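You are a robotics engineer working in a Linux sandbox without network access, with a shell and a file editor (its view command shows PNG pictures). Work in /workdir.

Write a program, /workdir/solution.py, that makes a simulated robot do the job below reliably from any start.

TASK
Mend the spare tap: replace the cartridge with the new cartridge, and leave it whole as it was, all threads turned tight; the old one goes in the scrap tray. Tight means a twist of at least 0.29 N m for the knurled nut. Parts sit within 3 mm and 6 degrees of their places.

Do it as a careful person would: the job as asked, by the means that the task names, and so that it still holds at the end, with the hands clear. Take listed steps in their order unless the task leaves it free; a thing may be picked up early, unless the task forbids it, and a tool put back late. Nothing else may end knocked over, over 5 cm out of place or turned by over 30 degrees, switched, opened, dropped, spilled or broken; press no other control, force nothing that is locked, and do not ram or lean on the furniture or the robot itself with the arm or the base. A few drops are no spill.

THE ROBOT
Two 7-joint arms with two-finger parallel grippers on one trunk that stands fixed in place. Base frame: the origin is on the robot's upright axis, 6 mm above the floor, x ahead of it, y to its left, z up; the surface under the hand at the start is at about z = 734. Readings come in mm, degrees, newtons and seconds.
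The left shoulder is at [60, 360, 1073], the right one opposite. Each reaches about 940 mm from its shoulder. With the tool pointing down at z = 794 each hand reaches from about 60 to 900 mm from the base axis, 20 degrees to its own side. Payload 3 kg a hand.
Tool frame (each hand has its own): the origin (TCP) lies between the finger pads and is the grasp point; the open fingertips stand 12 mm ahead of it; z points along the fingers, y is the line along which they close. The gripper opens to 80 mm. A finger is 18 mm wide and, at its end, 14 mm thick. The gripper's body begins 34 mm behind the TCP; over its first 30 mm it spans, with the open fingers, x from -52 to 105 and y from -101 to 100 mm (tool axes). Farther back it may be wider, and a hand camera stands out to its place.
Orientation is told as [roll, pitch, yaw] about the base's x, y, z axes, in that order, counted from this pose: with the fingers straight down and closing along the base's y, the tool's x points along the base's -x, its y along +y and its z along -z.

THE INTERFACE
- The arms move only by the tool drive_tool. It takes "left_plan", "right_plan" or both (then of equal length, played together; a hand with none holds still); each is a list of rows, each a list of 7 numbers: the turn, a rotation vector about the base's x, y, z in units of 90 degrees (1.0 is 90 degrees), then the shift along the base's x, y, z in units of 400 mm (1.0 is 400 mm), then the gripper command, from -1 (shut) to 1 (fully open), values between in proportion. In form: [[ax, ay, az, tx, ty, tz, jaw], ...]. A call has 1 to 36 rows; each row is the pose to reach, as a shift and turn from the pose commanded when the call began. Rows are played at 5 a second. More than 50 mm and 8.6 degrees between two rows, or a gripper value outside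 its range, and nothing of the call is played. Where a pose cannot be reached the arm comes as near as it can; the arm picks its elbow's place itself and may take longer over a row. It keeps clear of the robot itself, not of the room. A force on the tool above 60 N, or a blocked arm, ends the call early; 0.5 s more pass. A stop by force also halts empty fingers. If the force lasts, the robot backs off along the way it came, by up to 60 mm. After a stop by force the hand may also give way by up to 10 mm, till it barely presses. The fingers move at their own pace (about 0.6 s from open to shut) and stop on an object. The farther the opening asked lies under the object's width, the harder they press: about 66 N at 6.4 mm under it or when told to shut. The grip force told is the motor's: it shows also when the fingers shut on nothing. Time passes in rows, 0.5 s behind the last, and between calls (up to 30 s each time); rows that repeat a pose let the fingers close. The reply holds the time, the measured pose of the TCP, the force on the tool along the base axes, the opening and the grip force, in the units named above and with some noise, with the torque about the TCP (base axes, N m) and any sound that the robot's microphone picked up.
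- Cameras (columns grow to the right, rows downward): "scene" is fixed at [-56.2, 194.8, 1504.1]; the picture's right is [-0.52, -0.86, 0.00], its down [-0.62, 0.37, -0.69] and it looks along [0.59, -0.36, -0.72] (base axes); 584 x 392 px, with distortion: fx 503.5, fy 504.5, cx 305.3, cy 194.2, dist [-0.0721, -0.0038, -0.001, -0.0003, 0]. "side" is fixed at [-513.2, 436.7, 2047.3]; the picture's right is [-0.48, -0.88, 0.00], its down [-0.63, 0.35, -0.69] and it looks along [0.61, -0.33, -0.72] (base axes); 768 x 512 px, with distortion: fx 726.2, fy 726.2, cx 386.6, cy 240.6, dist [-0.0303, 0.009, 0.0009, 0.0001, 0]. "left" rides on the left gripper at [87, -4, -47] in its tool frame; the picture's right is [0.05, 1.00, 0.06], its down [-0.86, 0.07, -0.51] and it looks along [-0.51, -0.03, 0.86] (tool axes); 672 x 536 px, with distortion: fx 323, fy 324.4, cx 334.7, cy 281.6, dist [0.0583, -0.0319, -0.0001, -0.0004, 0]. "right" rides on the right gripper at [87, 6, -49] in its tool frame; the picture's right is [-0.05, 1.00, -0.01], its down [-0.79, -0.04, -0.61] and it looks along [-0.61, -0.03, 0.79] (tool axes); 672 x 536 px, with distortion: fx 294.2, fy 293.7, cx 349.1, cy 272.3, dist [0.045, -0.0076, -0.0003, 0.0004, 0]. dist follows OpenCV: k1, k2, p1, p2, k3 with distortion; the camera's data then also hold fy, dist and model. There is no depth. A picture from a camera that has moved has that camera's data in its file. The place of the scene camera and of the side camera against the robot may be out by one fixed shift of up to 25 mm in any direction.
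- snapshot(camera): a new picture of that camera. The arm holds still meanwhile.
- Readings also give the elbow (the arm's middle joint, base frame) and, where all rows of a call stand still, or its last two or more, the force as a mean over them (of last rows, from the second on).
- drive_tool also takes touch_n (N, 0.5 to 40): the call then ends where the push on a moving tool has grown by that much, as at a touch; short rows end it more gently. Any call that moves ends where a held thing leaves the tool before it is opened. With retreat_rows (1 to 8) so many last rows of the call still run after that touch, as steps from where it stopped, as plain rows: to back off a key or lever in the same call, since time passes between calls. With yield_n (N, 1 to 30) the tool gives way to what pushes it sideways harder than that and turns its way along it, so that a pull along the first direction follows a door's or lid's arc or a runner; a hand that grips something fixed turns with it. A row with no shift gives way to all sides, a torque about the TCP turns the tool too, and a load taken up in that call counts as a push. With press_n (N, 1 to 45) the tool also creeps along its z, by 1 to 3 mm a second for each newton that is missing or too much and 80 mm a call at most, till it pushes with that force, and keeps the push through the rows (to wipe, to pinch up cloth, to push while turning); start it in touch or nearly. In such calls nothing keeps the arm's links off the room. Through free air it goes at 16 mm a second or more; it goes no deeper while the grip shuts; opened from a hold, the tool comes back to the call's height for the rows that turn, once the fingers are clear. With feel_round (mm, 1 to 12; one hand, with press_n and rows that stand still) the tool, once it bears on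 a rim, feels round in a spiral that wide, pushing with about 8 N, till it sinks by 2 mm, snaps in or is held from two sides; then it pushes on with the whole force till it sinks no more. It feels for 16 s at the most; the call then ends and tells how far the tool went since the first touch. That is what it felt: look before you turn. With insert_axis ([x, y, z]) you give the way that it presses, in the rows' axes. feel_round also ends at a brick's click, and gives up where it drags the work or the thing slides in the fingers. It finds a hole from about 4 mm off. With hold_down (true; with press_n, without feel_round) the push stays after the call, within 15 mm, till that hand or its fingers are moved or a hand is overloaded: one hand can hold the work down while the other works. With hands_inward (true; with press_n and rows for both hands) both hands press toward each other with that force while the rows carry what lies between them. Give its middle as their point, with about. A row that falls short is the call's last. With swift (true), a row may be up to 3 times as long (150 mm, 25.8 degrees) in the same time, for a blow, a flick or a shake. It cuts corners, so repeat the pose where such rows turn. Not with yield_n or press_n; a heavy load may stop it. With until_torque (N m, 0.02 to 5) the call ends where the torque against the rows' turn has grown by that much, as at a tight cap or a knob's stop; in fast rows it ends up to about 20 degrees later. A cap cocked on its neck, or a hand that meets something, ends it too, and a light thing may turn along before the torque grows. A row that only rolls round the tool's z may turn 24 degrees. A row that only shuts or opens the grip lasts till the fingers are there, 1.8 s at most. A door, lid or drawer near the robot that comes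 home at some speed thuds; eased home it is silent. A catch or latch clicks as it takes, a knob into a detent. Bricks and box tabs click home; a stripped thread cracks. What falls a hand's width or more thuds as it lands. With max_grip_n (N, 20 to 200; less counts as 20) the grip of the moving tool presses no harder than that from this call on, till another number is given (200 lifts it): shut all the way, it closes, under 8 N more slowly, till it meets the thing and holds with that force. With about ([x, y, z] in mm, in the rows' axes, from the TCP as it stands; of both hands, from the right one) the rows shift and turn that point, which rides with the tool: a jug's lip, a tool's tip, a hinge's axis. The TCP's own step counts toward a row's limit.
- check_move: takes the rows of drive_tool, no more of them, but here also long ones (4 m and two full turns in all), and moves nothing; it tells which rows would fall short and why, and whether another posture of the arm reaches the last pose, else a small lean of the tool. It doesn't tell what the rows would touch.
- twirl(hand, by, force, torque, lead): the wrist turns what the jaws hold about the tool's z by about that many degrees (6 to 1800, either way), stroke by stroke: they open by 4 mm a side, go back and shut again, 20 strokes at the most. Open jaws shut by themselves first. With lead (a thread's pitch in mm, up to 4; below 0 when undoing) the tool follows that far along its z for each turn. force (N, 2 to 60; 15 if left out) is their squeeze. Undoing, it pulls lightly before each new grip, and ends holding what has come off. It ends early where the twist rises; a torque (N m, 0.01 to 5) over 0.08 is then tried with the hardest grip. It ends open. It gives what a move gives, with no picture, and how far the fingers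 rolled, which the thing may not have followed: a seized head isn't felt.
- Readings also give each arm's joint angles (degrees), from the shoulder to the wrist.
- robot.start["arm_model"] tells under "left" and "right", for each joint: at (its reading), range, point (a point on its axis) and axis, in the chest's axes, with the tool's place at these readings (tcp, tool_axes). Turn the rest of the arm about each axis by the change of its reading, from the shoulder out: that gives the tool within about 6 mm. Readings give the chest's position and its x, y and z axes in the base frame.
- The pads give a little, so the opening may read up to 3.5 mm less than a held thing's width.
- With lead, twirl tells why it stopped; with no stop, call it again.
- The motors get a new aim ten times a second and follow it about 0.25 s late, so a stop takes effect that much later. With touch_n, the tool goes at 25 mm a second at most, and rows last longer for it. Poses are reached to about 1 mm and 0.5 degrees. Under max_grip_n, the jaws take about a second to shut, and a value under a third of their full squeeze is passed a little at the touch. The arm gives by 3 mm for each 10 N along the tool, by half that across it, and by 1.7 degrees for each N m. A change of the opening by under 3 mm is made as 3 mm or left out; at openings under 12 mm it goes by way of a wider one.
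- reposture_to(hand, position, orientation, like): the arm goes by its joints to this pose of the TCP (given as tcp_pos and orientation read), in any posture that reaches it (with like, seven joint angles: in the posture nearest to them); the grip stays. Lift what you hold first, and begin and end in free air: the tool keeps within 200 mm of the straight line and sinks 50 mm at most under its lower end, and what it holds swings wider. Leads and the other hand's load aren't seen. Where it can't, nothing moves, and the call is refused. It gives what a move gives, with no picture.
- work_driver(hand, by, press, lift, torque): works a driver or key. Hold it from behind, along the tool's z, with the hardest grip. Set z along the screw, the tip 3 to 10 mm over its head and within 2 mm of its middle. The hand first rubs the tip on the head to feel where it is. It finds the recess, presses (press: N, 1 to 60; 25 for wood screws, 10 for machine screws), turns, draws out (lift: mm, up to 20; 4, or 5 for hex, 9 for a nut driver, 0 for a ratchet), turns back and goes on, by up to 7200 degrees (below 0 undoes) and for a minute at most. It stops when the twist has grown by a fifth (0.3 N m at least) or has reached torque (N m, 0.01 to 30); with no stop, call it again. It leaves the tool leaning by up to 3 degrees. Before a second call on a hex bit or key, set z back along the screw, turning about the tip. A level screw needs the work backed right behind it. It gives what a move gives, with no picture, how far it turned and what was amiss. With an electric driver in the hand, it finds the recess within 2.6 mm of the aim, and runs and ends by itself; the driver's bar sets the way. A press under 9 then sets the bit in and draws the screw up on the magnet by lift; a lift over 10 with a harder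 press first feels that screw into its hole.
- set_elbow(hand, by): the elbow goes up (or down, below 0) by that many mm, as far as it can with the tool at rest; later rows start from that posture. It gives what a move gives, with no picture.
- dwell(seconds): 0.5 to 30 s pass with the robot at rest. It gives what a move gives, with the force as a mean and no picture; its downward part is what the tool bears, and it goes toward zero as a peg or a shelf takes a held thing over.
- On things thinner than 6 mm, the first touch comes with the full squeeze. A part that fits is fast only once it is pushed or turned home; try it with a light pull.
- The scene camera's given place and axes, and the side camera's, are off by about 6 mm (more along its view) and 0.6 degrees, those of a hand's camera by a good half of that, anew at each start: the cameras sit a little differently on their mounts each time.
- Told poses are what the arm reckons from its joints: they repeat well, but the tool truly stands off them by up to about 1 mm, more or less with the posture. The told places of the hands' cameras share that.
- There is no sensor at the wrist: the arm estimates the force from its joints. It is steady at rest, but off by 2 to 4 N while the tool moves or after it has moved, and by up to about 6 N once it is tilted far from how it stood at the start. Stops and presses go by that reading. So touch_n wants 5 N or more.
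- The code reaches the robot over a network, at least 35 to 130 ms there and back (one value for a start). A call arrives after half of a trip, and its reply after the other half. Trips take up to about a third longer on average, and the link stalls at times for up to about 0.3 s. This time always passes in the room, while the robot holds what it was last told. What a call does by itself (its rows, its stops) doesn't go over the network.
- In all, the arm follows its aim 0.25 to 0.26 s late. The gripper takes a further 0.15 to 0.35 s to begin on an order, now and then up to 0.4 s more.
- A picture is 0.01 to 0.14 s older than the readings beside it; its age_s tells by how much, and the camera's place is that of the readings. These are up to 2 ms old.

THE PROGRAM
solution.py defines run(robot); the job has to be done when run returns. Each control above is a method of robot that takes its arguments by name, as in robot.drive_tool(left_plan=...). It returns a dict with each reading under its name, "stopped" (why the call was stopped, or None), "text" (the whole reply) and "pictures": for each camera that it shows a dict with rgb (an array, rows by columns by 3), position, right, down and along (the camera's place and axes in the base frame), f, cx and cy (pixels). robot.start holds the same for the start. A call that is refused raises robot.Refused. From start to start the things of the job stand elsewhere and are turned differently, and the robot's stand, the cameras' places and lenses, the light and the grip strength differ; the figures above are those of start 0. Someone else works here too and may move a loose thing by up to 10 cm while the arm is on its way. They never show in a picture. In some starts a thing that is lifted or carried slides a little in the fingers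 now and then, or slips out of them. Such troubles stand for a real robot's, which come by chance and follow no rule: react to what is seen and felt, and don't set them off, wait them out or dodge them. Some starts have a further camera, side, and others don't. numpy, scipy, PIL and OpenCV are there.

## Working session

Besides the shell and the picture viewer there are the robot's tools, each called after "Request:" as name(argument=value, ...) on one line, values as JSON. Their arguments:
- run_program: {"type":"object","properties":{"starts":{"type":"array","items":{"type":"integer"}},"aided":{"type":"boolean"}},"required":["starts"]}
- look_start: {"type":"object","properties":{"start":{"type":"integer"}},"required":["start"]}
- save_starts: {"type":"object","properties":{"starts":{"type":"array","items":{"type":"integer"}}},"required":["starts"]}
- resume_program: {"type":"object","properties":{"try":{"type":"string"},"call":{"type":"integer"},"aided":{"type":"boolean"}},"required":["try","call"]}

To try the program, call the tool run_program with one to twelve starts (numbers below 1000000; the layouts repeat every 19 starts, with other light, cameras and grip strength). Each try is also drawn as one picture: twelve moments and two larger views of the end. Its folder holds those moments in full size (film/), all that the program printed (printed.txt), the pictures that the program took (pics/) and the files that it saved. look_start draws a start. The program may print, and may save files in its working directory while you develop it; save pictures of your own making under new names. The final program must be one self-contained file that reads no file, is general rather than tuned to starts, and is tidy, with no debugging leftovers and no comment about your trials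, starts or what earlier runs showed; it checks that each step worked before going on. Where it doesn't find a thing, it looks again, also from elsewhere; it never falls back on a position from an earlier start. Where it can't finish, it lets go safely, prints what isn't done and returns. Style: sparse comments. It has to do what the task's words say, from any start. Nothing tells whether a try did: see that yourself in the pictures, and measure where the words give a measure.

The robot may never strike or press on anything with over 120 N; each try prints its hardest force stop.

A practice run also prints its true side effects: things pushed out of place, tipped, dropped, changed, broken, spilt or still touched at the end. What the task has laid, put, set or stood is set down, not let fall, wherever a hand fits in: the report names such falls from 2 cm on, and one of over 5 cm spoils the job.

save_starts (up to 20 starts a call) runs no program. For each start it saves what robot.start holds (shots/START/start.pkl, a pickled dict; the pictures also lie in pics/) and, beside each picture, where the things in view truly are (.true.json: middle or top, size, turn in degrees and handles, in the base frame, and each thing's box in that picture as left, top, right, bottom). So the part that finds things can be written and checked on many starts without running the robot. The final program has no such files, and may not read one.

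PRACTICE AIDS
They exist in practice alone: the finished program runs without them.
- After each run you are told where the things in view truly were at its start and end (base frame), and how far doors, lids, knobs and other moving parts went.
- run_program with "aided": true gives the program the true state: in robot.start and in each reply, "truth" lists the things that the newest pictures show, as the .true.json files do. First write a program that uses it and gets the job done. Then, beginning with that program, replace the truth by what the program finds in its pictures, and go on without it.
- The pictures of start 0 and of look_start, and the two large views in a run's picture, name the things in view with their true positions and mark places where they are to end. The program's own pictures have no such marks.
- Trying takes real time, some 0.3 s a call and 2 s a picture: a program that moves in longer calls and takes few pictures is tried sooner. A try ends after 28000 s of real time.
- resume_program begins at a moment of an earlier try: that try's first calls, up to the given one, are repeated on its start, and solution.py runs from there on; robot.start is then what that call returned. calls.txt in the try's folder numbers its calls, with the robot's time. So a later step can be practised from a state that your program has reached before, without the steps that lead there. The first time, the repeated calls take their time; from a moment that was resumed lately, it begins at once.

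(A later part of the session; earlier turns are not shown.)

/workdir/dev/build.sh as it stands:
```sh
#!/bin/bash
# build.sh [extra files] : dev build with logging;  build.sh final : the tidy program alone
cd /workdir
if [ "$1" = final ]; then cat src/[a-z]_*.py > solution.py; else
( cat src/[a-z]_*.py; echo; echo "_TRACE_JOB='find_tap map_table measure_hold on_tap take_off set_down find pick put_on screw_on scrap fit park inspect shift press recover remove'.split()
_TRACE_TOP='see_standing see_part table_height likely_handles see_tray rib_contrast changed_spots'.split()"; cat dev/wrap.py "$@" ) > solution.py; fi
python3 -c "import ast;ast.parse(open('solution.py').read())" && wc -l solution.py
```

```bash
cd /workdir && cat src/a_vision.py
```

```text
"""Strips a mixer tap, swaps its cartridge and builds it up again.

Lengths are in mm, angles in degrees. Sizes are nominal and multiplied by the scale seen on the tap.
A yaw is the way a hand faces; a part has the yaw of a hand whose camera is on its lever or rib side.
"""
from contextlib import suppress
from dataclasses import dataclass
from functools import cached_property, partial, reduce
from itertools import chain, combinations, product

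import cv2
import numpy as np
from scipy.optimize import least_squares, minimize
from scipy.spatial import cKDTree
from scipy.spatial.transform import Rotation

X, Y, Z = np.eye(3)


def unit(v):
    return v / np.maximum(np.linalg.norm(v, axis=-1, keepdims=True), 1e-9)


def wrap(angle, span=360.0):
    return (angle + span / 2) % span - span / 2


def heading(yaw):
    a = np.radians(yaw)
    return np.stack([np.cos(a), np.sin(a), 0 * a], -1)


def bearing(v):
    return np.degrees(np.arctan2(v[1], v[0]))


def angle_of(cosine):
    return np.degrees(np.arccos(np.clip(cosine, -1, 1)))


def turned(yaw, pitch=0.0, roll=0.0):
    return Rotation.from_euler('ZYX', [yaw, pitch, roll], degrees=True).as_matrix()


def angles(rot):
    yaw, *lean = Rotation.from_matrix(rot).as_euler('ZYX', degrees=True)
    return yaw, tuple(lean)


def at(xy, z):
    return np.array([xy[0], xy[1], z], float)


def apart(a, b):
    return np.linalg.norm(np.asarray(a)[..., :2] - np.asarray(b)[..., :2], axis=-1)


def spread(half, step):
    n = int(half / step)
    return step * np.arange(-n, n + 1)


def lattice(xs, ys, zs=(0.0,)):
    return np.stack(np.meshgrid(xs, ys, zs, indexing='ij'), -1).reshape(-1, 3).astype(float)


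def hoop(radius, height):
    return radius * heading(np.arange(0, 360, 22.5)) + height * Z


def string(a, b):
    return np.linspace(a, b, 2 + int(np.linalg.norm(np.subtract(b, a)) / 8))


@dataclass
class Pose:
    pos: np.ndarray
    rot: np.ndarray
    score: float = 0.0

    @property
    def yaw(self):
        return bearing(self.rot[:, 1]) - 90

    @property
    def tilt(self):
        return angle_of(self.rot[2, 2])

    def place(self, points):
        return self.pos + points @ self.rot.T

    def swung(self, point, turn):
        spin = cv2.Rodrigues(np.radians(turn))[0]
        return Pose(point + spin @ (self.pos - point), spin @ self.rot)


def finest(poses):
    return max(poses, key=lambda pose: pose.score)


class View:
    """A picture of a hand camera. mount is the shared correction of that camera's place and axes.

    ignored holds the points of known things whose edges don't count; stride thins out the outlines tried on it.
    """

    def __init__(self, picture, mount, ignored=(), stride=1):
        self.ignored, self.stride = ignored, stride
        self.picture, self.rgb, self.mount = picture, np.ascontiguousarray(picture['rgb'], np.uint8), mount
        self.told_eye = np.array(picture['position'], float)
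        self.told_axes = np.column_stack([picture['right'], picture['down'], picture['along']])
        self.f = picture['f']
        self.lens = np.array([[self.f, 0, picture['cx']], [0, picture.get('fy', self.f), picture['cy']], [0, 0, 1]])
        self.dist = np.array(picture.get('dist', np.zeros(5)), float)

    @property
    def eye(self):
        return self.told_eye + self.told_axes @ self.mount[:3]

    @property
    def axes(self):
        return self.told_axes @ cv2.Rodrigues(np.radians(self.mount[3:]))[0]

    def project(self, points):
        local = ((points - self.eye) @ self.axes).astype(np.float32)
        depth = np.maximum(local[..., 2], 1)
        x, y = local[..., 0] / depth, local[..., 1] / depth
        k1, k2, p1, p2 = self.dist[:4].tolist()
        r2 = np.minimum(x * x + y * y, 2.5)
        gain = 1 + r2 * (k1 + k2 * r2) + 2 * (p1 * y + p2 * x)
        (fx, _, cx), (_, fy, cy) = self.lens[:2].tolist()
        return np.stack([(x * gain + p2 * r2) * fx + cx, (y * gain + p1 * r2) * fy + cy], -1)

    def slopes(self, points, ways):
        return unit(self.project(points + 0.5 * ways) - self.project(points))

    def rays(self, pixels):
        flat = cv2.undistortPoints(np.asarray(pixels, float).reshape(-1, 1, 2), self.lens, self.dist)[:, 0]
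        return unit(np.column_stack([flat, np.ones(len(flat))])) @ self.axes.T

    def read(self, image, points):
        """Values of an image at rows by columns of points in the room; nan outside the picture."""
        return cv2.remap(image, self.project(points), None, cv2.INTER_LINEAR, borderValue=(np.nan,) * 4)

    def cover(self, image, things, value):
        for points in things:
            ahead = points[unit(points - self.eye) @ self.axes[:, 2] > 0.5]
            if len(ahead):
                cv2.fillConvexPoly(image, cv2.convexHull(self.project(ahead).astype(np.int32)), value)
        return image

    @cached_property
    def coarse(self):
        halved = {key: self.picture[key] / 2 for key in ('f', 'fy', 'cx', 'cy') if key in self.picture}
        return View(dict(self.picture, rgb=cv2.pyrDown(self.rgb), **halved), self.mount, self.ignored, 3)

    @cached_property
    def smooth(self):
        return cv2.GaussianBlur(self.rgb.astype(np.float32), (0, 0), 0.7)

    @cached_property
    def tone(self):
        """Logarithms of brightness, of red over green and of blue over green."""
        r, g, b = cv2.split(np.log(cv2.GaussianBlur(self.smooth, (0, 0), 0.8) + 4))
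        return cv2.merge([(r + g + b) / 3, r - g, b - g])

    @cached_property
    def edges(self):
        """Doubled-angle gradient, of length near 1 on the crest of any clear edge."""
        gx, gy = cv2.Scharr(self.smooth, -1, 1, 0), cv2.Scharr(self.smooth, -1, 0, 1)
        energy = (gx * gx + gy * gy).sum(2)
        crest = cv2.dilate(energy, np.ones((5, 5))) + 5 * float(np.percentile(energy, 35)) + 1
        doubled = cv2.merge([(gx * gx - gy * gy).sum(2) / crest, (2 * gx * gy).sum(2) / crest])
        return self.cover(doubled, self.ignored, 0)

    @cached_property
    def features(self):
        grey = cv2.cvtColor(self.rgb, cv2.COLOR_RGB2GRAY)
        grey = cv2.convertScaleAbs(grey, alpha=200 / max(np.percentile(grey, 95), 1))
        spots, marks = cv2.SIFT_create(3000, contrastThreshold=0.012).detectAndCompute(grey, None)
        return np.array([spot.pt for spot in spots]) - 0.25, marks


class Shape:
    """The edges of a thing standing on its origin, each with the normals of the faces that show it."""

    def __init__(self, gap=1.5):
        self.gap, self.points, self.walls = gap, np.zeros((0, 4, 3)), []

    def add(self, *columns):
        self.points = np.vstack([self.points, np.stack(np.broadcast_arrays(*columns), 1)])
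        return self

    def rim(self, radius, height, face, wall=True, side=0.0):
        angles = np.linspace(0, 360, max(18, int(6.3 * radius / self.gap)), endpoint=False)
        out = heading(angles)
        return self.add(radius * out + height * Z + side * Y, heading(angles + 90), face * Z, wall * out)

    def wall(self, radius, low, high):
        self.walls += [(radius, h) for h in np.arange(low + 1, high - 0.5, self.gap)]
        return self

    def line(self, a, b, face, other):
        a, b = np.array(a, float), np.array(b, float)
        return self.add(np.linspace(a, b, 3 + int(np.linalg.norm(b - a) / self.gap))[1:-1], unit(b - a), face, other)

    def slab(self, half_x, half_y, height, face=1):
        for out, along in ((half_x * X, half_y * Y), (half_y * Y, half_x * X)):
            for middle in (height * Z + out, height * Z - out):
                self.line(middle - along, middle + along, face * Z, face * Z)
        return self

    def post(self, half, low, high):
        for x, y in ((1, 1), (1, -1), (-1, 1), (-1, -1)):
            self.line((x * half, y * half, low), (x * half, y * half, high), x * X, y * Y)
        return self.slab(half, half, high)

    def outline(self, eye):
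        facing = np.einsum('nkj,nj->nk', self.points[:, 2:], unit(eye - self.points[:, 0]))
        shown = self.points[facing.max(1) > 0.08]
        radius, height = np.reshape(self.walls, (-1, 2)).T
        swing = angle_of(radius / max(np.hypot(*eye[:2]), 1e-6))
        limbs = [(radius[:, None] * heading(bearing(eye) + way * swing) + height[:, None] * Z)[swing > 20]
                 for way in (1, -1)]
        return np.vstack([shown[:, 0], *limbs]), np.vstack([shown[:, 1], np.tile(Z, (2 * len(limbs[0]), 1))])


def agreement(shape, scale, views, pos, rot, shifts=np.zeros((1, 3)), not_along=None):
    """How well the pictures' edges follow the shape at each shift from a pose; about 0.6 for a match."""
    total, count = 0.0, 0
    for view in views:
        points, along = (column[::view.stride] for column in shape.outline((view.eye - pos) @ rot / scale))
        points = pos + scale * points @ rot.T
        slopes = view.slopes(points, along @ rot.T)
        if not_along is not None:
            across = abs((slopes * view.slopes(points, not_along)).sum(1)) < 0.9
            points, slopes = points[across], slopes[across]
        u, v = slopes.T
        normals = np.column_stack([v * v - u * u, -2 * u * v]).ravel()
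        if len(points):
            found = view.read(view.edges, points + shifts[:, None])
            total = total + np.nan_to_num(found).reshape(len(shifts), -1) @ normals
            count += len(points)
    return total / max(count, 1) + np.zeros(len(shifts))


def curved_agreement(shape, scale, views, pose):
    """The agreement that a straight edge, as of the tray or the plate, can't account for."""
    return min(agreement(shape, scale, views, pose.pos, pose.rot, not_along=heading(way))[0] for way in spread(90, 20))


def refine(shape, scale, views, pose, ways=(X, Y), spins=()):
    """The best pose nearby, free to shift along ways and to turn about spins."""
    def moved(x):
        turn = np.radians(3 * x[len(ways):] @ np.reshape(spins, (-1, 3)))
        return pose.pos + x[:len(ways)] @ np.array(ways), cv2.Rodrigues(turn)[0] @ pose.rot

    n = len(ways) + len(spins)
    best = minimize(lambda x: -agreement(shape, scale, views, *moved(x))[0], np.zeros(n), method='Nelder-Mead',
                    options=dict(initial_simplex=0.6 * np.eye(n + 1, n, -1), xatol=0.03, fatol=1e-3))
    return Pose(*moved(best.x), -best.fun)


def search(shape, scale, views, starts, reach, rise=0.0, spins=(), keep=4):
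    """The best pose within reach (sideways) and rise (upright) of any of the starting poses."""
    found = []
    for start in starts:
        step = 1.3 * np.mean([np.linalg.norm(start.pos - view.eye) / view.f for view in views])
        tile = min(reach, 48.0)
        shifts = lattice(spread(tile, step), spread(tile, step), spread(rise, step))
        tiles = spread(reach + tile - 1, 2 * tile) if reach > tile else [0.0]
        for middle in start.pos + lattice(tiles, tiles):
            for some in np.array_split(shifts, 1 + len(shifts) // 4000):
                scores = agreement(shape, scale, views, middle, start.rot, some)
                found.append(Pose(middle + some[scores.argmax()], start.rot, scores.max()))
    found.sort(key=lambda pose: -pose.score)
    ways = [X, Y] * bool(reach) + [Z] * bool(rise)
    return finest(refine(shape, scale, views, pose, ways, spins) for pose in found[:keep])


def all_round(pose, step, half=180):
    return [Pose(pose.pos, turned(yaw) @ pose.rot) for yaw in spread(half, step)]


def point_cloud(views):
    """Points of textured surfaces, triangulated between all pairs of pictures."""
    cloud = [np.zeros((0, 3))]
    for a, b in combinations([view for view in views if len(view.features[0]) > 1], 2):
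        matches = cv2.BFMatcher().knnMatch(a.features[1], b.features[1], k=2)
        pairs = np.array([(m.queryIdx, m.trainIdx) for m, n in matches if m.distance < 0.85 * n.distance])
        if not len(pairs):
            continue
        pa, pb = a.features[0][pairs[:, 0]], b.features[0][pairs[:, 1]]
        ra, rb, base = a.rays(pa), b.rays(pb), b.eye - a.eye
        cross = np.cross(ra, rb)
        sine2 = np.maximum((cross ** 2).sum(1), 1e-9)
        da, db = ((np.cross(base, ray) * cross).sum(1) / sine2 for ray in (rb, ra))
        meet = abs(cross @ base) / np.sqrt(sine2) < 0.004 * np.hypot(da, db)
        good = meet & (sine2 > 0.01) & (np.minimum(da, db) > 100) & (np.maximum(da, db) < 900) & (apart(pa, pb) > 3)
        cloud.append((a.eye + ra * da[:, None])[good])
    return np.vstack(cloud)


def cap_shape():
    return Shape().rim(16.85, 26, 1).rim(2.1, 26.1, 1, False, 3.96).rim(2.1, 26.1, 1, False, -3.96)


def hub_shape():
    return cap_shape().rim(20.7, 22, 1).wall(20.7, 0, 22).rim(20.7, 0, -1, False).slab(5, 5, 0, -1)


def handle_shape():
    shape = hub_shape()
    for side, (half, root, face) in product((1, -1), ((6.5, 23.7, Z), (7.75, 22.4, Z), (7.75, 19.5, -Z))):
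        shape.line((-24, side * half, root), (-82, side * half, root + 8.45), face, unit(face + 0.5 * side * Y))
    return shape.line((-85.5, -6, 31.5), (-85.5, 6, 31.5), Z, -Z)


def barrel_shape():
    shape = Shape().rim(17.2, 0.5, -1).wall(17.2, 0, 37.5).rim(17.1, 38, 1)
    return shape.rim(11.9, 39, 0).wall(11.8, 39, 49).rim(11.7, 49.3, 1)


def cartridge_shape():
    shape = barrel_shape().post(4.25, 50, 77)
    for y in (3.45, -3.45):
        shape.line((-19.9, y, 13.5), (-19.9, y, 35), -X, -X)
    return shape.line((-19.9, -3.4, 13.5), (-19.9, 3.4, 13.5), -X, -X)


def cup_shape(hole, height, brim, brim_height, radius, bore):
    shape = Shape().rim(hole, height, 1, False).rim(brim, brim_height, 1).wall(radius, 0, 0.92 * brim_height)
    return shape.rim(radius, 0, -1).rim(bore, 0, -1, False)


@dataclass(eq=False)
class Part:
    name: str
    seat: float  # height of its foot over the table when it is fitted
    height: float
    radius: float
    width: float  # between the jaws
    grip: float  # height of the grasp over its foot
    shape: Shape
    core: Shape = None  # the nearly round piece of a part that goes on one way only
    squeeze: float = 200.0
    push: float = 7.0

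    @property
    def middle(self):
        return min(self.height / 2, 24) * Z

    @property
    def girths(self):
        """Heights over its foot at which it can be grasped, with its width there."""
        if self in CARTRIDGES:
            return [(20, 34.4), (30, 34.4), (self.grip, self.width)]
        return [(height, self.width) for height in np.linspace(5, max(self.grip, 7.5), 3)]

    @property
    def safe_tilt(self):
        """A tilt from which it surely falls back onto its foot."""
        return 0.6 * bearing((self.middle[2], self.radius))

    @cached_property
    def bulk(self):
        """Points that span the surface."""
        if self in CARTRIDGES:
            return np.vstack([hoop(17.5, 0), hoop(17.5, 19), hoop(17.5, 38), hoop(12, 50), hoop(6, 64), hoop(6, 77)])
        hoops = [hoop(self.radius, share * self.height) for share in (0, 0.45, 0.9)]
        return np.vstack(hoops + [hoop(0.8 * self.radius, self.height)] + [LEVER] * (self is HANDLE))

    @property
    def stances(self):
        """The pitch and roll of each way that it can rest on a table."""
        if self is HANDLE:
            return [(0, 0), (-24, 0), (3.6, 180), (-10, 90), (-10, -90)]
        return [(0, 0), (90, 0)] + [(0, 180)] * (self in (DOME, NUT))

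    @property
    def leans(self):
        """The same for the ways that it can lean on the plate or the tray."""
        if self is HANDLE:
            return [*product((-23, 4, 14), (90, -90)), *product((-10, 16, 28), [180]), *product((-36, -12, 20), [0])]
        return [(tilt, 0) for tilt in ((66, 74, 82) if self in CARTRIDGES else (20, 35, 50, 70))]


HANDLE = Part('handle', 128.5, 26, 20.7, 40.25, 18, handle_shape(), cap_shape(), push=10)
DOME = Part('dome', 79.6, 48, 26.5, 52.2, 37, cup_shape(8.75, 48, 24.75, 45.9, 26.5, 24.7), push=10)
NUT = Part('nut', 82.4, 36.3, 23.5, 47, 29, cup_shape(12.4, 36.3, 22.5, 36.2, 23.5, 21), push=8)
RING = Part('ring', 106, 8.7, 17.3, 33.6, 6, cup_shape(13.1, 8.7, 17.3, 8.7, 17.3, 13.1), squeeze=30)
OLD = Part('old cartridge', 67.5, 77, 17.2, 9, 66, cartridge_shape(), barrel_shape(), push=22)
NEW = Part('new cartridge', 67.5, 77, 17.2, 9, 66, cartridge_shape(), barrel_shape(), push=22)
CARTRIDGES = (OLD, NEW)
LEVER = np.vstack([string((-24, y, z), (-85, 0.7 * y, z + 8.6)) for y in (-8, 8) for z in (17, 23.7)])
SPOUT = np.vstack([point + hoop(10.5, 0)[::2] @ turned(0, 90)
                   for point in (*string((-28, 0, 45), (-112, 0, 67)), (-121, 0, 66), (-130, 0, 60))])
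TOP_HOLES = {DOME: Shape().rim(8.75, DOME.height, 1), NUT: Shape().rim(12.4, NUT.height, 1)}
HUB = hub_shape()
PLATE = Shape(4.0).slab(44.3, 59, 19.1)
TRAY = Shape(3.0).slab(47.5, 47.5, 23.5)
PLATE_TOP, NECK_TOP, STEM_TOP, HUB_TOP = 19.1, 92.0, 144.5, 154.5
TRAY_FLOOR, TRAY_TOP = 3.5, 24.0
PITCH, TIGHT = 1.5, 0.29


class Chart:
    """The tones that some pictures show on a level square, as maps of the same grid."""
    CELL = 3.0

    def __init__(self, views, middle, half, images=None):
        cells = spread(half, self.CELL)
        self.points = (middle + lattice(cells, cells)).reshape(len(cells), len(cells), 3)
        images = images or [view.tone for view in views]
        self.tones = np.ma.masked_invalid([view.read(image, self.points) for view, image in zip(views, images)])

    def tint(self, weights, neutral):
        return np.ma.median((self.tones - neutral).dot(np.array(weights, float)), 0).filled(0).astype(np.float32)

    def blobs(self, tint, radius, count):
        """The middles of the patches of about that radius that stand out most from their surroundings."""
        inner, outer = (cv2.GaussianBlur(tint, (0, 0), k * radius / self.CELL) for k in (0.6, 1.2))
        strength = inner - outer
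        peaks = (strength == cv2.dilate(strength, np.ones((9, 9)))) & (strength > 0.01)
        return self.points[peaks][np.argsort(-strength[peaks])[:count]]


def table_height(cloud):
    levels = cloud[(cloud[:, 2] > 640) & (cloud[:, 2] < 840), 2]
    if len(levels) < 20:
        return None
    busiest = levels[(abs(levels - levels[:, None]) < 3).sum(1).argmax()]
    return np.median(levels[abs(levels - busiest) < 5])


def likely_handles(views, middle):
    """Poses that the handle may have over a wooden plate, the likeliest first."""
    chart = Chart(views, middle + PLATE_TOP * Z, 480)
    warmth = chart.tint((0, 1, -1), np.ma.median(chart.tones.reshape(-1, 3), 0))
    starts = [Pose(at(spot, middle[2] + HANDLE.seat), np.eye(3)) for spot in chart.blobs(warmth.clip(-0.1, 0.5), 55, 8)]
    return sorted((search(HANDLE.core, 1, views, [start], 40, 18) for start in starts), key=lambda pose: -pose.score)


def mat_round(views, tap, scale):
    """The mat's tone, its bare points, and how far each lies from anything that isn't mat."""
    chart = Chart(views, tap.pos, 320)
    beyond = (abs((chart.points - tap.pos) @ tap.rot)[..., :2] / scale - (45, 59)).max(-1)
    border = (beyond > 15) & (beyond < 70)
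    usual = np.ma.median(chart.tones[:, border], 1)
    off = chart.tones - usual[:, None, None]
    alike = (off[..., 0] > -0.5) & (off[..., 0] < 0.25) & (np.ma.hypot(off[..., 1], off[..., 2]) < 0.09)
    bare = (alike.mean(0).filled(0) > 0.45).astype(np.uint8)
    bare = cv2.morphologyEx(cv2.medianBlur(bare, 3), cv2.MORPH_OPEN, np.ones((7, 7)))
    labels = cv2.connectedComponents(bare)[1]
    bare &= np.isin(labels, labels[border & (beyond < 40)])
    room = chart.CELL * cv2.distanceTransform(bare, cv2.DIST_L2, 5)
    return np.ma.median(usual, 0).filled(0), chart.points[::3, ::3].reshape(-1, 3), room[::3, ::3].ravel()


def see_tray(views, middle, neutral):
    """The likeliest pose of the red scrap tray."""
    chart = Chart(views, middle + TRAY_TOP / 2 * Z, 450)
    red = cv2.morphologyEx(chart.tint((0, 1, 0), neutral), cv2.MORPH_CLOSE, np.ones((15, 15)))
    poses = [Pose(middle, np.eye(3))]
    for spot in chart.blobs(np.clip(red - 0.35, 0, 0.5), 50, 4):
        starts = all_round(Pose(at(spot, middle[2]), np.eye(3)), 3, 45)
        pose = finest(search(TRAY, scale, views, starts, 26, spins=[Z], keep=2) for scale in 1 + spread(0.05, 0.025))
        inside = abs((chart.points - pose.pos) @ pose.rot)[..., :2].max(-1) < 42
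        if (red[inside] > 0.43).mean() > 0.4:
            poses.append(pose)
    return finest(poses)


def blue_spots(views, middle, neutral):
    chart = Chart(views, middle + 25 * Z, 420)
    blue = np.sort((chart.tones - neutral).dot(np.array([0, -1.0, 1])).filled(0), 0)
    return chart.blobs(blue[-(len(views) + 1) // 2:].mean(0).clip(0, None), 20, 4)


def changed_spots(before, after, middle, known):
    """Where pairs of pictures from the same places differ, apart from the known things."""
    changes = []
    for old, new in zip(before, after):
        change = new.tone - old.tone
        change = np.clip(abs(change - np.median(change, (0, 1))).max(2) / 0.15 - 0.4, 0, 1)
        changes.append(new.cover(change, known, np.nan))
    chart = Chart(after, middle, 640, changes)
    votes = chart.tones.sum(0).filled(0) / (chart.tones.count(0) + 0.5)
    return chart.blobs(votes.astype(np.float32) ** 2, 22, 5)


def see_standing(part, scale, views, near, reach):
    starts = all_round(near, 30, 75 * (part is HANDLE))
    pose = search(part.core or part.shape, scale, views, starts, reach, spins=[Z] * (part is HANDLE))
    if part.core:
        whole = search(part.shape, scale, views, all_round(pose, 3), 0.5, spins=[Z], keep=8)
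        return Pose(whole.pos, whole.rot, max(pose.score, whole.score))
    return pose


def see_part(part, scale, views, spots, credit):
    """The pose of a part that rests in any way near one of some spots, or leans on something there."""
    def fit(stance, shape, rough_views):
        rest, centre = turned(0, *stance), (part.bulk.min(0) + part.bulk.max(0)) / 2
        height = -scale * ((part.bulk - centre) @ rest[2]).min()
        yaws = spread(180 * (part is HANDLE or stance[0] % 180 > 0), 6 if part.core and shape is not HUB else 10)
        starts = [Pose(spot + height * Z - scale * turned(yaw) @ rest @ centre, turned(yaw) @ rest)
                  for spot in spots for yaw in yaws]
        spins = [Z] * (len(yaws) > 1)
        pose = search(shape, scale, rough_views, starts, 48 if part is HANDLE else 34, spins=spins)
        axis = Z if abs(pose.rot[2, 2]) > 0.7 else pose.rot[:, 2]
        rolls = [pose.swung(pose.pos, roll * axis) for roll in spread(180 * bool(part.core), 5)]
        rolls = [roll for roll in rolls if credit(roll) == 1] or [pose]
        return search(part.shape, scale, views, rolls, 6, spins=spins)

    coarse = [view.coarse for view in views]
    resting, leaning = ([fit(stance, part.shape, coarse) for stance in some] for some in (part.stances, part.leans))
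    if part is HANDLE:
        thinned = [View(view.picture, view.mount, view.ignored, 3) for view in views]
        leaning += [fit((0, roll), HUB, thinned) for roll in (90, -90)]
    leaning = [refine(part.shape, scale, views, pose, (X, Y, Z), (X, Y, Z)) for pose in resting + leaning]
    for pose in resting + leaning:
        pose.score = credit(pose) * np.clip(1.65 * curved_agreement(part.shape, scale, views, pose), 0, pose.score)
    return finest(leaning) if finest(leaning).score > 1.25 * finest(resting).score else finest(resting)


def see_askew(part, scale, views, near):
    """The pose of a part that hangs in any way near a pose."""
    middle = near.place(scale * part.middle)
    starts = [near] + [near.swung(middle, tilt * heading(way)) for tilt in (11, 22, 34) for way in range(0, 360, 24)]
    pose = search(part.shape, scale, [view.coarse for view in views], starts, 20, 26, (X, Y, Z))
    return refine(part.shape, scale, views, pose, (X, Y, Z), (X, Y, Z))


def see_held(part, scale, view, load, pivot):
    """The pose of a part between the fingers, where it may have slid down or swung about the pivot's direction."""
    rough = search(part.core or part.shape, scale, [view], [Pose(load.pos - 4 * Z, load.rot)], 6, 11)
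    starts, spins = all_round(rough, 1.5, 12 * (part is HANDLE)), [Z] * (part is HANDLE)
    slid = search(part.shape, scale, [view], starts, 0.4, 0.4, spins)
    shoulder = rough.place(scale * min(part.height, 38) * Z)
    starts = [start.swung(shoulder, tip * pivot) for start in starts for tip in spread(15, 1.5)]
    swung = search(part.shape, scale, [view], starts, 1.2, 1.2, spins + [pivot])
    return swung if swung.score > 1.2 * slid.score else slid


def blueness(view, points, neutral):
    return np.nan_to_num((view.read(view.tone, points[None]) - neutral) @ (0, -1, 1)).mean()


def rib_contrast(view, pose, scale, neutral):
    """How much of the blue of the new cartridge's barrel is missing where the pose puts the rib."""
    def blue(turn, radius):
        return blueness(view, pose.place(scale * (np.arange(19, 31)[:, None] * Z - radius * heading(turn))), neutral)

    flanks = min(blue(-35, 17.2), blue(35, 17.2))
    return (flanks - blue(0, 19.9)) / max(flanks, 0.3)
```

```bash
cd /workdir && dev/build.sh final && awk 'length>120' solution.py && cp solution.py dev/old/final2.py && grep -n "open(\|pickle\|truth\|_TRACE\|_RATE" solution.py
```

```text
1572 solution.py
```

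Request:
run_program(starts=[2000,2001,2002,2003,2004,2005,2006,2007,2008,2009,2010,2011])

```text
start 2000: the program ran to its end; ended at 773 s after 411 calls; force stops 0; side effects: none; picture: runs/035_start2000/film.png
truly, at the start (base frame, mm): new cartridge middle [503.0, 185.0, 772.0], turned -9.0 degrees; cover dome middle [419.0, 48.0, 836.0], turned -85.0 degrees; mixer handle middle [387.0, 45.0, 877.0], turned -85.0 degrees; scrap top [475.0, -96.0, 738.0], turned -99.0 degrees; pink soap bottle middle [580.0, -252.0, 783.0], turned -90.0 degrees; spare tap leaflet middle [679.0, 128.0, 866.0], turned -82.0 degrees; green soap bottle middle [635.0, -364.0, 783.0], turned -92.0 degrees; scrap tray middle [475.0, -96.0, 746.0], turned -99.0 degrees; pink pump head middle [481.0, -321.0, 744.0], turned -57.0 degrees; palm brush middle [409.0, -285.0, 766.0], turned -68.0 degrees; cream gift box right lid wing middle [474.0, 480.0, 735.0], turned to 0.0 degrees (shut 90.0, open 0.0); cream gift box right back ear middle [389.0, 462.0, 735.0], turned to 0.0 degrees (shut 90.0, open 0.0); cream gift box right inner wall middle [310.0, 385.0, 735.0], turned to 0.0 degrees (shut 90.0, open 0.0); soap set leaflet middle [828.0, -445.0, 866.0], turned -80.0 degrees; cream gift box right wall top middle [308.0, 417.0, 735.0], turned to 0.0 degrees (shut 90.0, open 0.0); cream gift box tuck flap middle [546.0, 588.0, 735.0], turned to -0.0 degrees (shut 90.0, open 0.0)
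truly, at the end (base frame, mm): new cartridge middle [418.0, 48.0, 838.0], turned -86.0 degrees; cover dome middle [419.0, 48.0, 836.0], turned -85.0 degrees; mixer handle middle [387.0, 45.0, 877.0], turned -85.0 degrees; cartridge middle [472.0, -94.0, 776.0], turned -91.0 degrees; scrap top [475.0, -96.0, 738.0], turned -99.0 degrees; cream gift box middle [297.0, 571.0, 735.0], turned -86.0 degrees; cream gift box back wall middle [383.0, 577.0, 735.0], turned to -0.0 degrees (shut 90.0, open 0.0); cream gift box right outer wall middle [305.0, 449.0, 735.0], turned to -0.0 degrees (shut 90.0, open 0.0); cream gift box right back ear middle [389.0, 462.0, 735.0], turned to 0.0 degrees (shut 90.0, open 0.0); drip grid middle [421.0, -478.0, 745.0], turned -87.0 degrees; cream gift box front wall middle [212.0, 565.0, 735.0], turned to 0.0 degrees (shut 90.0, open 0.0); cream gift box right wall top middle [308.0, 417.0, 735.0], turned to 0.0 degrees (shut 90.0, open 0.0); cream gift box right front ear middle [221.0, 451.0, 735.0], turned to -0.0 degrees (shut 90.0, open 0.0); cream gift box lid middle [466.0, 583.0, 735.0], turned to -0.0 degrees (shut 90.0, open 0.0); cream gift box right inner wall middle [310.0, 385.0, 735.0], turned to 0.0 degrees (shut 90.0, open 0.0); cream gift box right lid wing middle [474.0, 480.0, 735.0], turned to 0.0 degrees (shut 90.0, open 0.0)
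truly, parts that move: cream gift box right lid wing turns from 90 (shut) to 0 (open) degrees: 0 at the start, 0 to 0 on the way, 0 at the end; cream gift box right back ear turns from 90 (shut) to 0 (open) degrees: 0 at the start, 0 to 0 on the way, 0 at the end; cream gift box right inner wall turns from 90 (shut) to 0 (open) degrees: 0 at the start, 0 to 0 on the way, 0 at the end; cream gift box right wall top turns from 90 (shut) to 0 (open) degrees: 0 at the start, 0 to 0 on the way, 0 at the end; cream gift box tuck flap turns from 90 (shut) to 0 (open) degrees: -0 at the start, -0 to -0 on the way, -0 at the end; cream gift box right outer wall turns from 90 (shut) to 0 (open) degrees: -0 at the start, -0 to -0 on the way, -0 at the end; cream gift box lid turns from 90 (shut) to 0 (open) degrees: -0 at the start, -0 to -0 on the way, -0 at the end; cream gift box right front ear turns from 90 (shut) to 0 (open) degrees: -0 at the start, -0 to -0 on the way, -0 at the end
Trying to fit the ring: it was no longer there.
The nut is tightened with 1.19 N m.
The tap is mended.

start 2001: the program ran to its end; ended at 695 s after 369 calls; force stops 0; side effects: none; picture: runs/035_start2001/film.png
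truly, at the start (base frame, mm): new cartridge middle [348.0, 27.0, 783.0], turned -114.0 degrees; cover dome middle [457.0, -40.0, 852.0], turned -86.0 degrees; mixer handle middle [422.0, -43.0, 896.0], turned -86.0 degrees; scrap top [492.0, -177.0, 746.0], turned -82.0 degrees; spare tap leaflet middle [658.0, 15.0, 875.0], turned -82.0 degrees; cream gift box right inner wall middle [416.0, 287.0, 744.0], turned to 0.0 degrees (shut 90.0, open 0.0); cream gift box right wall top middle [405.0, 317.0, 744.0], turned to 0.0 degrees (shut 90.0, open 0.0); cream gift box right back ear middle [470.0, 383.0, 744.0], turned to 0.0 degrees (shut 90.0, open 0.0); palm brush middle [485.0, -363.0, 779.0], turned -44.0 degrees; pink soap bottle middle [645.0, -335.0, 791.0], turned -94.0 degrees; cream gift box right lid wing middle [547.0, 424.0, 744.0], turned to 0.0 degrees (shut 90.0, open 0.0); cream gift box right outer wall middle [393.0, 347.0, 744.0], turned to -0.0 degrees (shut 90.0, open 0.0); scrap tray middle [492.0, -177.0, 755.0], turned -82.0 degrees; cream gift box right front ear middle [312.0, 325.0, 744.0], turned to -0.0 degrees (shut 90.0, open 0.0); green soap bottle middle [657.0, -441.0, 791.0], turned -82.0 degrees
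truly, at the end (base frame, mm): new cartridge middle [455.0, -41.0, 854.0], turned -86.0 degrees; cover dome middle [457.0, -40.0, 852.0], turned -86.0 degrees; mixer handle middle [422.0, -43.0, 896.0], turned -86.0 degrees; cartridge middle [490.0, -177.0, 787.0], turned -80.0 degrees; scrap top [492.0, -177.0, 746.0], turned -82.0 degrees; cream gift box left outer wall middle [308.0, 577.0, 744.0], turned to -0.0 degrees (shut 90.0, open 0.0); cream gift box left wall top middle [297.0, 607.0, 744.0], turned to 0.0 degrees (shut 90.0, open 0.0); cream gift box middle [351.0, 462.0, 744.0], turned -70.0 degrees; cream gift box left back ear middle [390.0, 599.0, 744.0], turned to 0.0 degrees (shut 90.0, open 0.0); cream gift box left front ear middle [232.0, 540.0, 744.0], turned to -0.0 degrees (shut 90.0, open 0.0); cream gift box left inner wall middle [286.0, 637.0, 744.0], turned to 0.0 degrees (shut 90.0, open 0.0); cream gift box back wall middle [431.0, 492.0, 744.0], turned to -0.0 degrees (shut 90.0, open 0.0); cream gift box front wall middle [271.0, 432.0, 744.0], turned to 0.0 degrees (shut 90.0, open 0.0); drip grid middle [439.0, -657.0, 753.0], turned -61.0 degrees; pink pump head middle [494.0, -463.0, 753.0], turned -136.0 degrees; cream gift box left lid wing middle [475.0, 618.0, 744.0], turned to 0.0 degrees (shut 90.0, open 0.0)
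truly, parts that move: cream gift box right inner wall turns from 90 (shut) to 0 (open) degrees: 0 at the start, 0 to 0 on the way, 0 at the end; cream gift box right wall top turns from 90 (shut) to 0 (open) degrees: 0 at the start, 0 to 0 on the way, 0 at the end; cream gift box right back ear turns from 90 (shut) to 0 (open) degrees: 0 at the start, 0 to 0 on the way, 0 at the end; cream gift box right lid wing turns from 90 (shut) to 0 (open) degrees: 0 at the start, 0 to 0 on the way, 0 at the end; cream gift box right outer wall turns from 90 (shut) to 0 (open) degrees: -0 at the start, -0 to -0 on the way, -0 at the end; cream gift box right front ear turns from 90 (shut) to 0 (open) degrees: -0 at the start, -0 to -0 on the way, -0 at the end; cream gift box back wall turns from 90 (shut) to 0 (open) degrees: -0 at the start, -0 to -0 on the way, -0 at the end; cream gift box front wall turns from 90 (shut) to 0 (open) degrees: 0 at the start, 0 to 0 on the way, 0 at the end
The nut is tightened with 1.18 N m.
The tap is mended.

start 2002: the program ran to its end; ended at 705 s after 398 calls; force stops 0; side effects: none; picture: runs/035_start2002/film.png
truly, at the start (base frame, mm): new cartridge middle [577.0, 125.0, 782.0], turned -85.0 degrees; cover dome middle [443.0, 110.0, 847.0], turned -85.0 degrees; mixer handle middle [410.0, 107.0, 889.0], turned -85.0 degrees; scrap top [471.0, -24.0, 748.0], turned -92.0 degrees; cream gift box right inner wall middle [442.0, 407.0, 745.0], turned to 0.0 degrees (shut 90.0, open 0.0); cream gift box right wall top middle [436.0, 438.0, 745.0], turned to 0.0 degrees (shut 90.0, open 0.0); cream gift box right outer wall middle [431.0, 470.0, 745.0], turned to -0.0 degrees (shut 90.0, open 0.0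); cream gift box right back ear middle [512.0, 492.0, 745.0], turned to 0.0 degrees (shut 90.0, open 0.0); spare tap leaflet middle [718.0, 229.0, 876.0], turned -80.0 degrees; pink soap bottle middle [630.0, -187.0, 793.0], turned -107.0 degrees; cream gift box right front ear middle [346.0, 463.0, 745.0], turned to -0.0 degrees (shut 90.0, open 0.0); cream gift box right lid wing middle [595.0, 518.0, 745.0], turned to 0.0 degrees (shut 90.0, open 0.0); green soap bottle middle [587.0, -291.0, 793.0], turned -85.0 degrees; cream gift box middle [410.0, 591.0, 745.0], turned -80.0 degrees; cream gift box back wall middle [494.0, 605.0, 745.0], turned to -0.0 degrees (shut 90.0, open 0.0); cream gift box front wall middle [326.0, 576.0, 745.0], turned to 0.0 degrees (shut 90.0, open 0.0)
truly, at the end (base frame, mm): new cartridge middle [441.0, 110.0, 850.0], turned -87.0 degrees; cover dome middle [443.0, 110.0, 847.0], turned -85.0 degrees; mixer handle middle [410.0, 107.0, 889.0], turned -85.0 degrees; cartridge middle [467.0, -24.0, 786.0], turned -83.0 degrees; scrap top [471.0, -24.0, 748.0], turned -92.0 degrees; cream gift box right front ear middle [346.0, 463.0, 745.0], turned to -0.0 degrees (shut 90.0, open 0.0); cream gift box middle [410.0, 591.0, 745.0], turned -80.0 degrees; cream gift box right outer wall middle [431.0, 470.0, 745.0], turned to -0.0 degrees (shut 90.0, open 0.0); drip grid middle [464.0, -526.0, 754.0], turned -97.0 degrees; cream gift box right wall top middle [436.0, 438.0, 745.0], turned to 0.0 degrees (shut 90.0, open 0.0); cream gift box right inner wall middle [442.0, 407.0, 745.0], turned to 0.0 degrees (shut 90.0, open 0.0); cream gift box back wall middle [494.0, 605.0, 745.0], turned to -0.0 degrees (shut 90.0, open 0.0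); cream gift box right back ear middle [512.0, 492.0, 745.0], turned to 0.0 degrees (shut 90.0, open 0.0)
truly, parts that move: cream gift box right inner wall turns from 90 (shut) to 0 (open) degrees: 0 at the start, 0 to 0 on the way, 0 at the end; cream gift box right wall top turns from 90 (shut) to 0 (open) degrees: 0 at the start, 0 to 0 on the way, 0 at the end; cream gift box right outer wall turns from 90 (shut) to 0 (open) degrees: -0 at the start, -0 to -0 on the way, -0 at the end; cream gift box right back ear turns from 90 (shut) to 0 (open) degrees: 0 at the start, 0 to 0 on the way, 0 at the end; cream gift box right front ear turns from 90 (shut) to 0 (open) degrees: -0 at the start, -0 to -0 on the way, -0 at the end; cream gift box right lid wing turns from 90 (shut) to 0 (open) degrees: 0 at the start, 0 to 0 on the way, 0 at the end; cream gift box back wall turns from 90 (shut) to 0 (open) degrees: -0 at the start, -0 to -0 on the way, -0 at the end; cream gift box front wall turns from 90 (shut) to 0 (open) degrees: 0 at the start, 0 to 0 on the way, 0 at the end
The nut is tightened with 0.93 N m.
The tap is mended.

start 2003: the program ran to its end; ended at 693 s after 379 calls; force stops 0; side effects: none; picture: runs/035_start2003/film.png
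truly, at the start (base frame, mm): new cartridge middle [533.0, 194.0, 787.0], turned -62.0 degrees; cover dome middle [579.0, 63.0, 857.0], turned -93.0 degrees; mixer handle middle [543.0, 64.0, 901.0], turned -93.0 degrees; scrap top [600.0, -63.0, 750.0], turned -104.0 degrees; cream gift box front wall middle [510.0, 450.0, 747.0], turned to 0.0 degrees (shut 90.0, open 0.0); cream gift box right front ear middle [595.0, 372.0, 747.0], turned to -0.0 degrees (shut 90.0, open 0.0); scrap tray middle [600.0, -63.0, 758.0], turned -104.0 degrees; palm brush middle [490.0, -293.0, 782.0], turned -87.0 degrees; pink soap bottle middle [733.0, -253.0, 795.0], turned -136.0 degrees; pink pump head middle [604.0, -296.0, 757.0], turned -53.0 degrees; cream gift box left front ear middle [427.0, 529.0, 747.0], turned to -0.0 degrees (shut 90.0, open 0.0); green soap bottle middle [664.0, -343.0, 795.0], turned -112.0 degrees
truly, at the end (base frame, mm): new cartridge middle [577.0, 62.0, 859.0], turned -93.0 degrees; cover dome middle [579.0, 63.0, 857.0], turned -93.0 degrees; mixer handle middle [543.0, 64.0, 901.0], turned -93.0 degrees; cartridge middle [598.0, -61.0, 791.0], turned -109.0 degrees; scrap top [600.0, -63.0, 750.0], turned -104.0 degrees; cream gift box left front ear middle [427.0, 529.0, 747.0], turned to -0.0 degrees (shut 90.0, open 0.0); cream gift box left inner wall middle [432.0, 639.0, 747.0], turned to 0.0 degrees (shut 90.0, open 0.0); cream gift box left wall top middle [455.0, 618.0, 747.0], turned to 0.0 degrees (shut 90.0, open 0.0); cream gift box left outer wall middle [479.0, 595.0, 747.0], turned to -0.0 degrees (shut 90.0, open 0.0); drip grid middle [514.0, -480.0, 758.0], turned -89.0 degrees
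truly, parts that move: cream gift box front wall turns from 90 (shut) to 0 (open) degrees: 0 at the start, 0 to 0 on the way, 0 at the end; cream gift box right front ear turns from 90 (shut) to 0 (open) degrees: -0 at the start, -0 to -0 on the way, -0 at the end; cream gift box left front ear turns from 90 (shut) to 0 (open) degrees: -0 at the start, -0 to -0 on the way, -0 at the end; cream gift box right outer wall turns from 90 (shut) to 0 (open) degrees: -0 at the start, -0 to -0 on the way, -0 at the end; cream gift box right wall top turns from 90 (shut) to 0 (open) degrees: 0 at the start, 0 to 0 on the way, 0 at the end; cream gift box right inner wall turns from 90 (shut) to 0 (open) degrees: 0 at the start, 0 to 0 on the way, 0 at the end; cream gift box right back ear turns from 90 (shut) to 0 (open) degrees: 0 at the start, 0 to 0 on the way, 0 at the end; cream gift box back wall turns from 90 (shut) to 0 (open) degrees: -0 at the start, -0 to -0 on the way, -0 at the end
The nut is tightened with 1.11 N m.
The tap is mended.

start 2004: the program ran to its end; ended at 792 s after 404 calls; force stops 0; side effects: none; picture: runs/035_start2004/film.png
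truly, at the start (base frame, mm): new cartridge middle [617.0, 56.0, 778.0], turned -154.0 degrees; cover dome middle [551.0, 84.0, 847.0], turned -89.0 degrees; mixer handle middle [516.0, 83.0, 891.0], turned -89.0 degrees; scrap top [564.0, -76.0, 741.0], turned -86.0 degrees; cream gift box right front ear middle [517.0, 412.0, 738.0], turned to -0.0 degrees (shut 90.0, open 0.0); palm brush middle [488.0, -234.0, 770.0], turned -68.0 degrees; cream gift box right inner wall middle [625.0, 435.0, 738.0], turned to 0.0 degrees (shut 90.0, open 0.0); cream gift box right wall top middle [600.0, 454.0, 738.0], turned to 0.0 degrees (shut 90.0, open 0.0); pink pump head middle [592.0, -268.0, 748.0], turned -98.0 degrees; cream gift box right outer wall middle [574.0, 474.0, 738.0], turned to -0.0 degrees (shut 90.0, open 0.0); spare tap leaflet middle [825.0, 157.0, 870.0], turned -75.0 degrees; green soap bottle middle [673.0, -324.0, 786.0], turned -97.0 degrees; cream gift box front wall middle [425.0, 482.0, 738.0], turned to 0.0 degrees (shut 90.0, open 0.0); scrap tray middle [564.0, -76.0, 749.0], turned -86.0 degrees; pink soap bottle middle [748.0, -229.0, 786.0], turned -111.0 degrees; cream gift box middle [477.0, 549.0, 738.0], turned -38.0 degrees
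truly, at the end (base frame, mm): new cartridge middle [549.0, 84.0, 849.0], turned -89.0 degrees; cover dome middle [551.0, 84.0, 847.0], turned -88.0 degrees; mixer handle middle [516.0, 84.0, 891.0], turned -90.0 degrees; cartridge middle [563.0, -74.0, 781.0], turned -94.0 degrees; scrap top [564.0, -76.0, 741.0], turned -86.0 degrees; cream gift box left front ear middle [335.0, 553.0, 738.0], turned to -0.0 degrees (shut 90.0, open 0.0); cream gift box left outer wall middle [380.0, 624.0, 738.0], turned to -0.0 degrees (shut 90.0, open 0.0); cream gift box left wall top middle [355.0, 644.0, 738.0], turned to 0.0 degrees (shut 90.0, open 0.0); cream gift box front wall middle [425.0, 482.0, 738.0], turned to 0.0 degrees (shut 90.0, open 0.0); cream gift box left inner wall middle [330.0, 663.0, 738.0], turned to 0.0 degrees (shut 90.0, open 0.0); cream gift box middle [477.0, 549.0, 738.0], turned -38.0 degrees; drip grid middle [512.0, -521.0, 749.0], turned -71.0 degrees
truly, parts that move: cream gift box right front ear turns from 90 (shut) to 0 (open) degrees: -0 at the start, -0 to -0 on the way, -0 at the end; cream gift box right inner wall turns from 90 (shut) to 0 (open) degrees: 0 at the start, 0 to 0 on the way, 0 at the end; cream gift box right wall top turns from 90 (shut) to 0 (open) degrees: 0 at the start, 0 to 0 on the way, 0 at the end; cream gift box right outer wall turns from 90 (shut) to 0 (open) degrees: -0 at the start, -0 to -0 on the way, -0 at the end; cream gift box front wall turns from 90 (shut) to 0 (open) degrees: 0 at the start, 0 to 0 on the way, 0 at the end; cream gift box right back ear turns from 90 (shut) to 0 (open) degrees: 0 at the start, 0 to 0 on the way, 0 at the end; cream gift box left front ear turns from 90 (shut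) to 0 (open) degrees: -0 at the start, -0 to -0 on the way, -0 at the end; cream gift box back wall turns from 90 (shut) to 0 (open) degrees: -0 at the start, -0 to -0 on the way, -0 at the end
Trying to fit the nut: it slipped out of the fingers.
The nut is tightened with 1.02 N m.
The tap is mended.

start 2005: the program ran to its end; ended at 704 s after 388 calls; force stops 0; side effects: none; picture: runs/035_start2005/film.png
truly, at the start (base frame, mm): new cartridge middle [618.0, 300.0, 769.0], turned -148.0 degrees; cover dome middle [546.0, 83.0, 833.0], turned -91.0 degrees; mixer handle middle [514.0, 84.0, 873.0], turned -91.0 degrees; scrap top [562.0, -46.0, 736.0], turned -91.0 degrees; palm brush middle [477.0, -266.0, 767.0], turned -121.0 degrees; pink soap bottle middle [659.0, -227.0, 781.0], turned -76.0 degrees; scrap tray middle [562.0, -46.0, 743.0], turned -91.0 degrees; green soap bottle middle [655.0, -316.0, 781.0], turned -91.0 degrees; pink pump head middle [559.0, -368.0, 742.0], turned -48.0 degrees; cream gift box right lid wing middle [595.0, 450.0, 733.0], turned to 0.0 degrees (shut 90.0, open 0.0); cream gift box right back ear middle [510.0, 468.0, 733.0], turned to 0.0 degrees (shut 90.0, open 0.0)
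truly, at the end (base frame, mm): new cartridge middle [545.0, 83.0, 835.0], turned -91.0 degrees; cover dome middle [546.0, 83.0, 833.0], turned -90.0 degrees; mixer handle middle [514.0, 84.0, 873.0], turned -91.0 degrees; cartridge middle [556.0, -43.0, 773.0], turned -94.0 degrees; scrap top [562.0, -46.0, 736.0], turned -91.0 degrees; cream gift box right front ear middle [351.0, 525.0, 733.0], turned to -0.0 degrees (shut 90.0, open 0.0); cream gift box front wall middle [389.0, 634.0, 733.0], turned to 0.0 degrees (shut 90.0, open 0.0); cream gift box right outer wall middle [428.0, 490.0, 733.0], turned to -0.0 degrees (shut 90.0, open 0.0); cream gift box right wall top middle [417.0, 459.0, 733.0], turned to 0.0 degrees (shut 90.0, open 0.0); cream gift box right inner wall middle [406.0, 429.0, 733.0], turned to 0.0 degrees (shut 90.0, open 0.0); drip grid middle [482.0, -507.0, 742.0], turned -72.0 degrees; cream gift box middle [469.0, 605.0, 733.0], turned -110.0 degrees
truly, parts that move: cream gift box right lid wing turns from 90 (shut) to 0 (open) degrees: 0 at the start, 0 to 0 on the way, 0 at the end; cream gift box right back ear turns from 90 (shut) to 0 (open) degrees: 0 at the start, 0 to 0 on the way, 0 at the end; cream gift box right inner wall turns from 90 (shut) to 0 (open) degrees: 0 at the start, 0 to 0 on the way, 0 at the end; cream gift box right wall top turns from 90 (shut) to 0 (open) degrees: 0 at the start, 0 to 0 on the way, 0 at the end; cream gift box right outer wall turns from 90 (shut) to 0 (open) degrees: -0 at the start, -0 to -0 on the way, -0 at the end; cream gift box right front ear turns from 90 (shut) to 0 (open) degrees: -0 at the start, -0 to -0 on the way, -0 at the end; cream gift box tuck flap turns from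 90 (shut) to 0 (open) degrees: -0 at the start, -0 to -0 on the way, -0 at the end; cream gift box lid turns from 90 (shut) to 0 (open) degrees: -0 at the start, -0 to -0 on the way, -0 at the end
The nut is tightened with 1.03 N m.
The tap is mended.

start 2006: the program ran to its end; ended at 736 s after 401 calls; force stops 0; side effects: none; picture: runs/035_start2006/film.png
truly, at the start (base frame, mm): new cartridge middle [436.0, 76.0, 768.0], turned -134.0 degrees; cover dome middle [499.0, -34.0, 831.0], turned -86.0 degrees; mixer handle middle [467.0, -37.0, 871.0], turned -86.0 degrees; scrap top [605.0, 136.0, 735.0], turned -166.0 degrees; pink soap bottle middle [644.0, -373.0, 780.0], turned -116.0 degrees; palm brush middle [497.0, -382.0, 768.0], turned -64.0 degrees; green soap bottle middle [728.0, -398.0, 780.0], turned -30.0 degrees; pink pump head middle [581.0, -430.0, 742.0], turned -85.0 degrees; cream gift box tuck flap middle [622.0, 318.0, 732.0], turned to -0.0 degrees (shut 90.0, open 0.0); scrap tray middle [605.0, 136.0, 743.0], turned -166.0 degrees; cream gift box lid middle [568.0, 377.0, 732.0], turned to -0.0 degrees (shut 90.0, open 0.0)
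truly, at the end (base frame, mm): new cartridge middle [498.0, -34.0, 834.0], turned -86.0 degrees; cover dome middle [499.0, -34.0, 831.0], turned -85.0 degrees; mixer handle middle [467.0, -37.0, 871.0], turned -86.0 degrees; cartridge middle [599.0, 134.0, 772.0], turned -92.0 degrees; scrap top [605.0, 136.0, 735.0], turned -166.0 degrees; cream gift box right front ear middle [311.0, 485.0, 732.0], turned to -0.0 degrees (shut 90.0, open 0.0); cream gift box front wall middle [395.0, 564.0, 732.0], turned to 0.0 degrees (shut 90.0, open 0.0); cream gift box right outer wall middle [363.0, 418.0, 732.0], turned to -0.0 degrees (shut 90.0, open 0.0); cream gift box middle [453.0, 501.0, 732.0], turned -137.0 degrees; cream gift box right wall top middle [339.0, 396.0, 732.0], turned to 0.0 degrees (shut 90.0, open 0.0); cream gift box right inner wall middle [316.0, 375.0, 732.0], turned to 0.0 degrees (shut 90.0, open 0.0)
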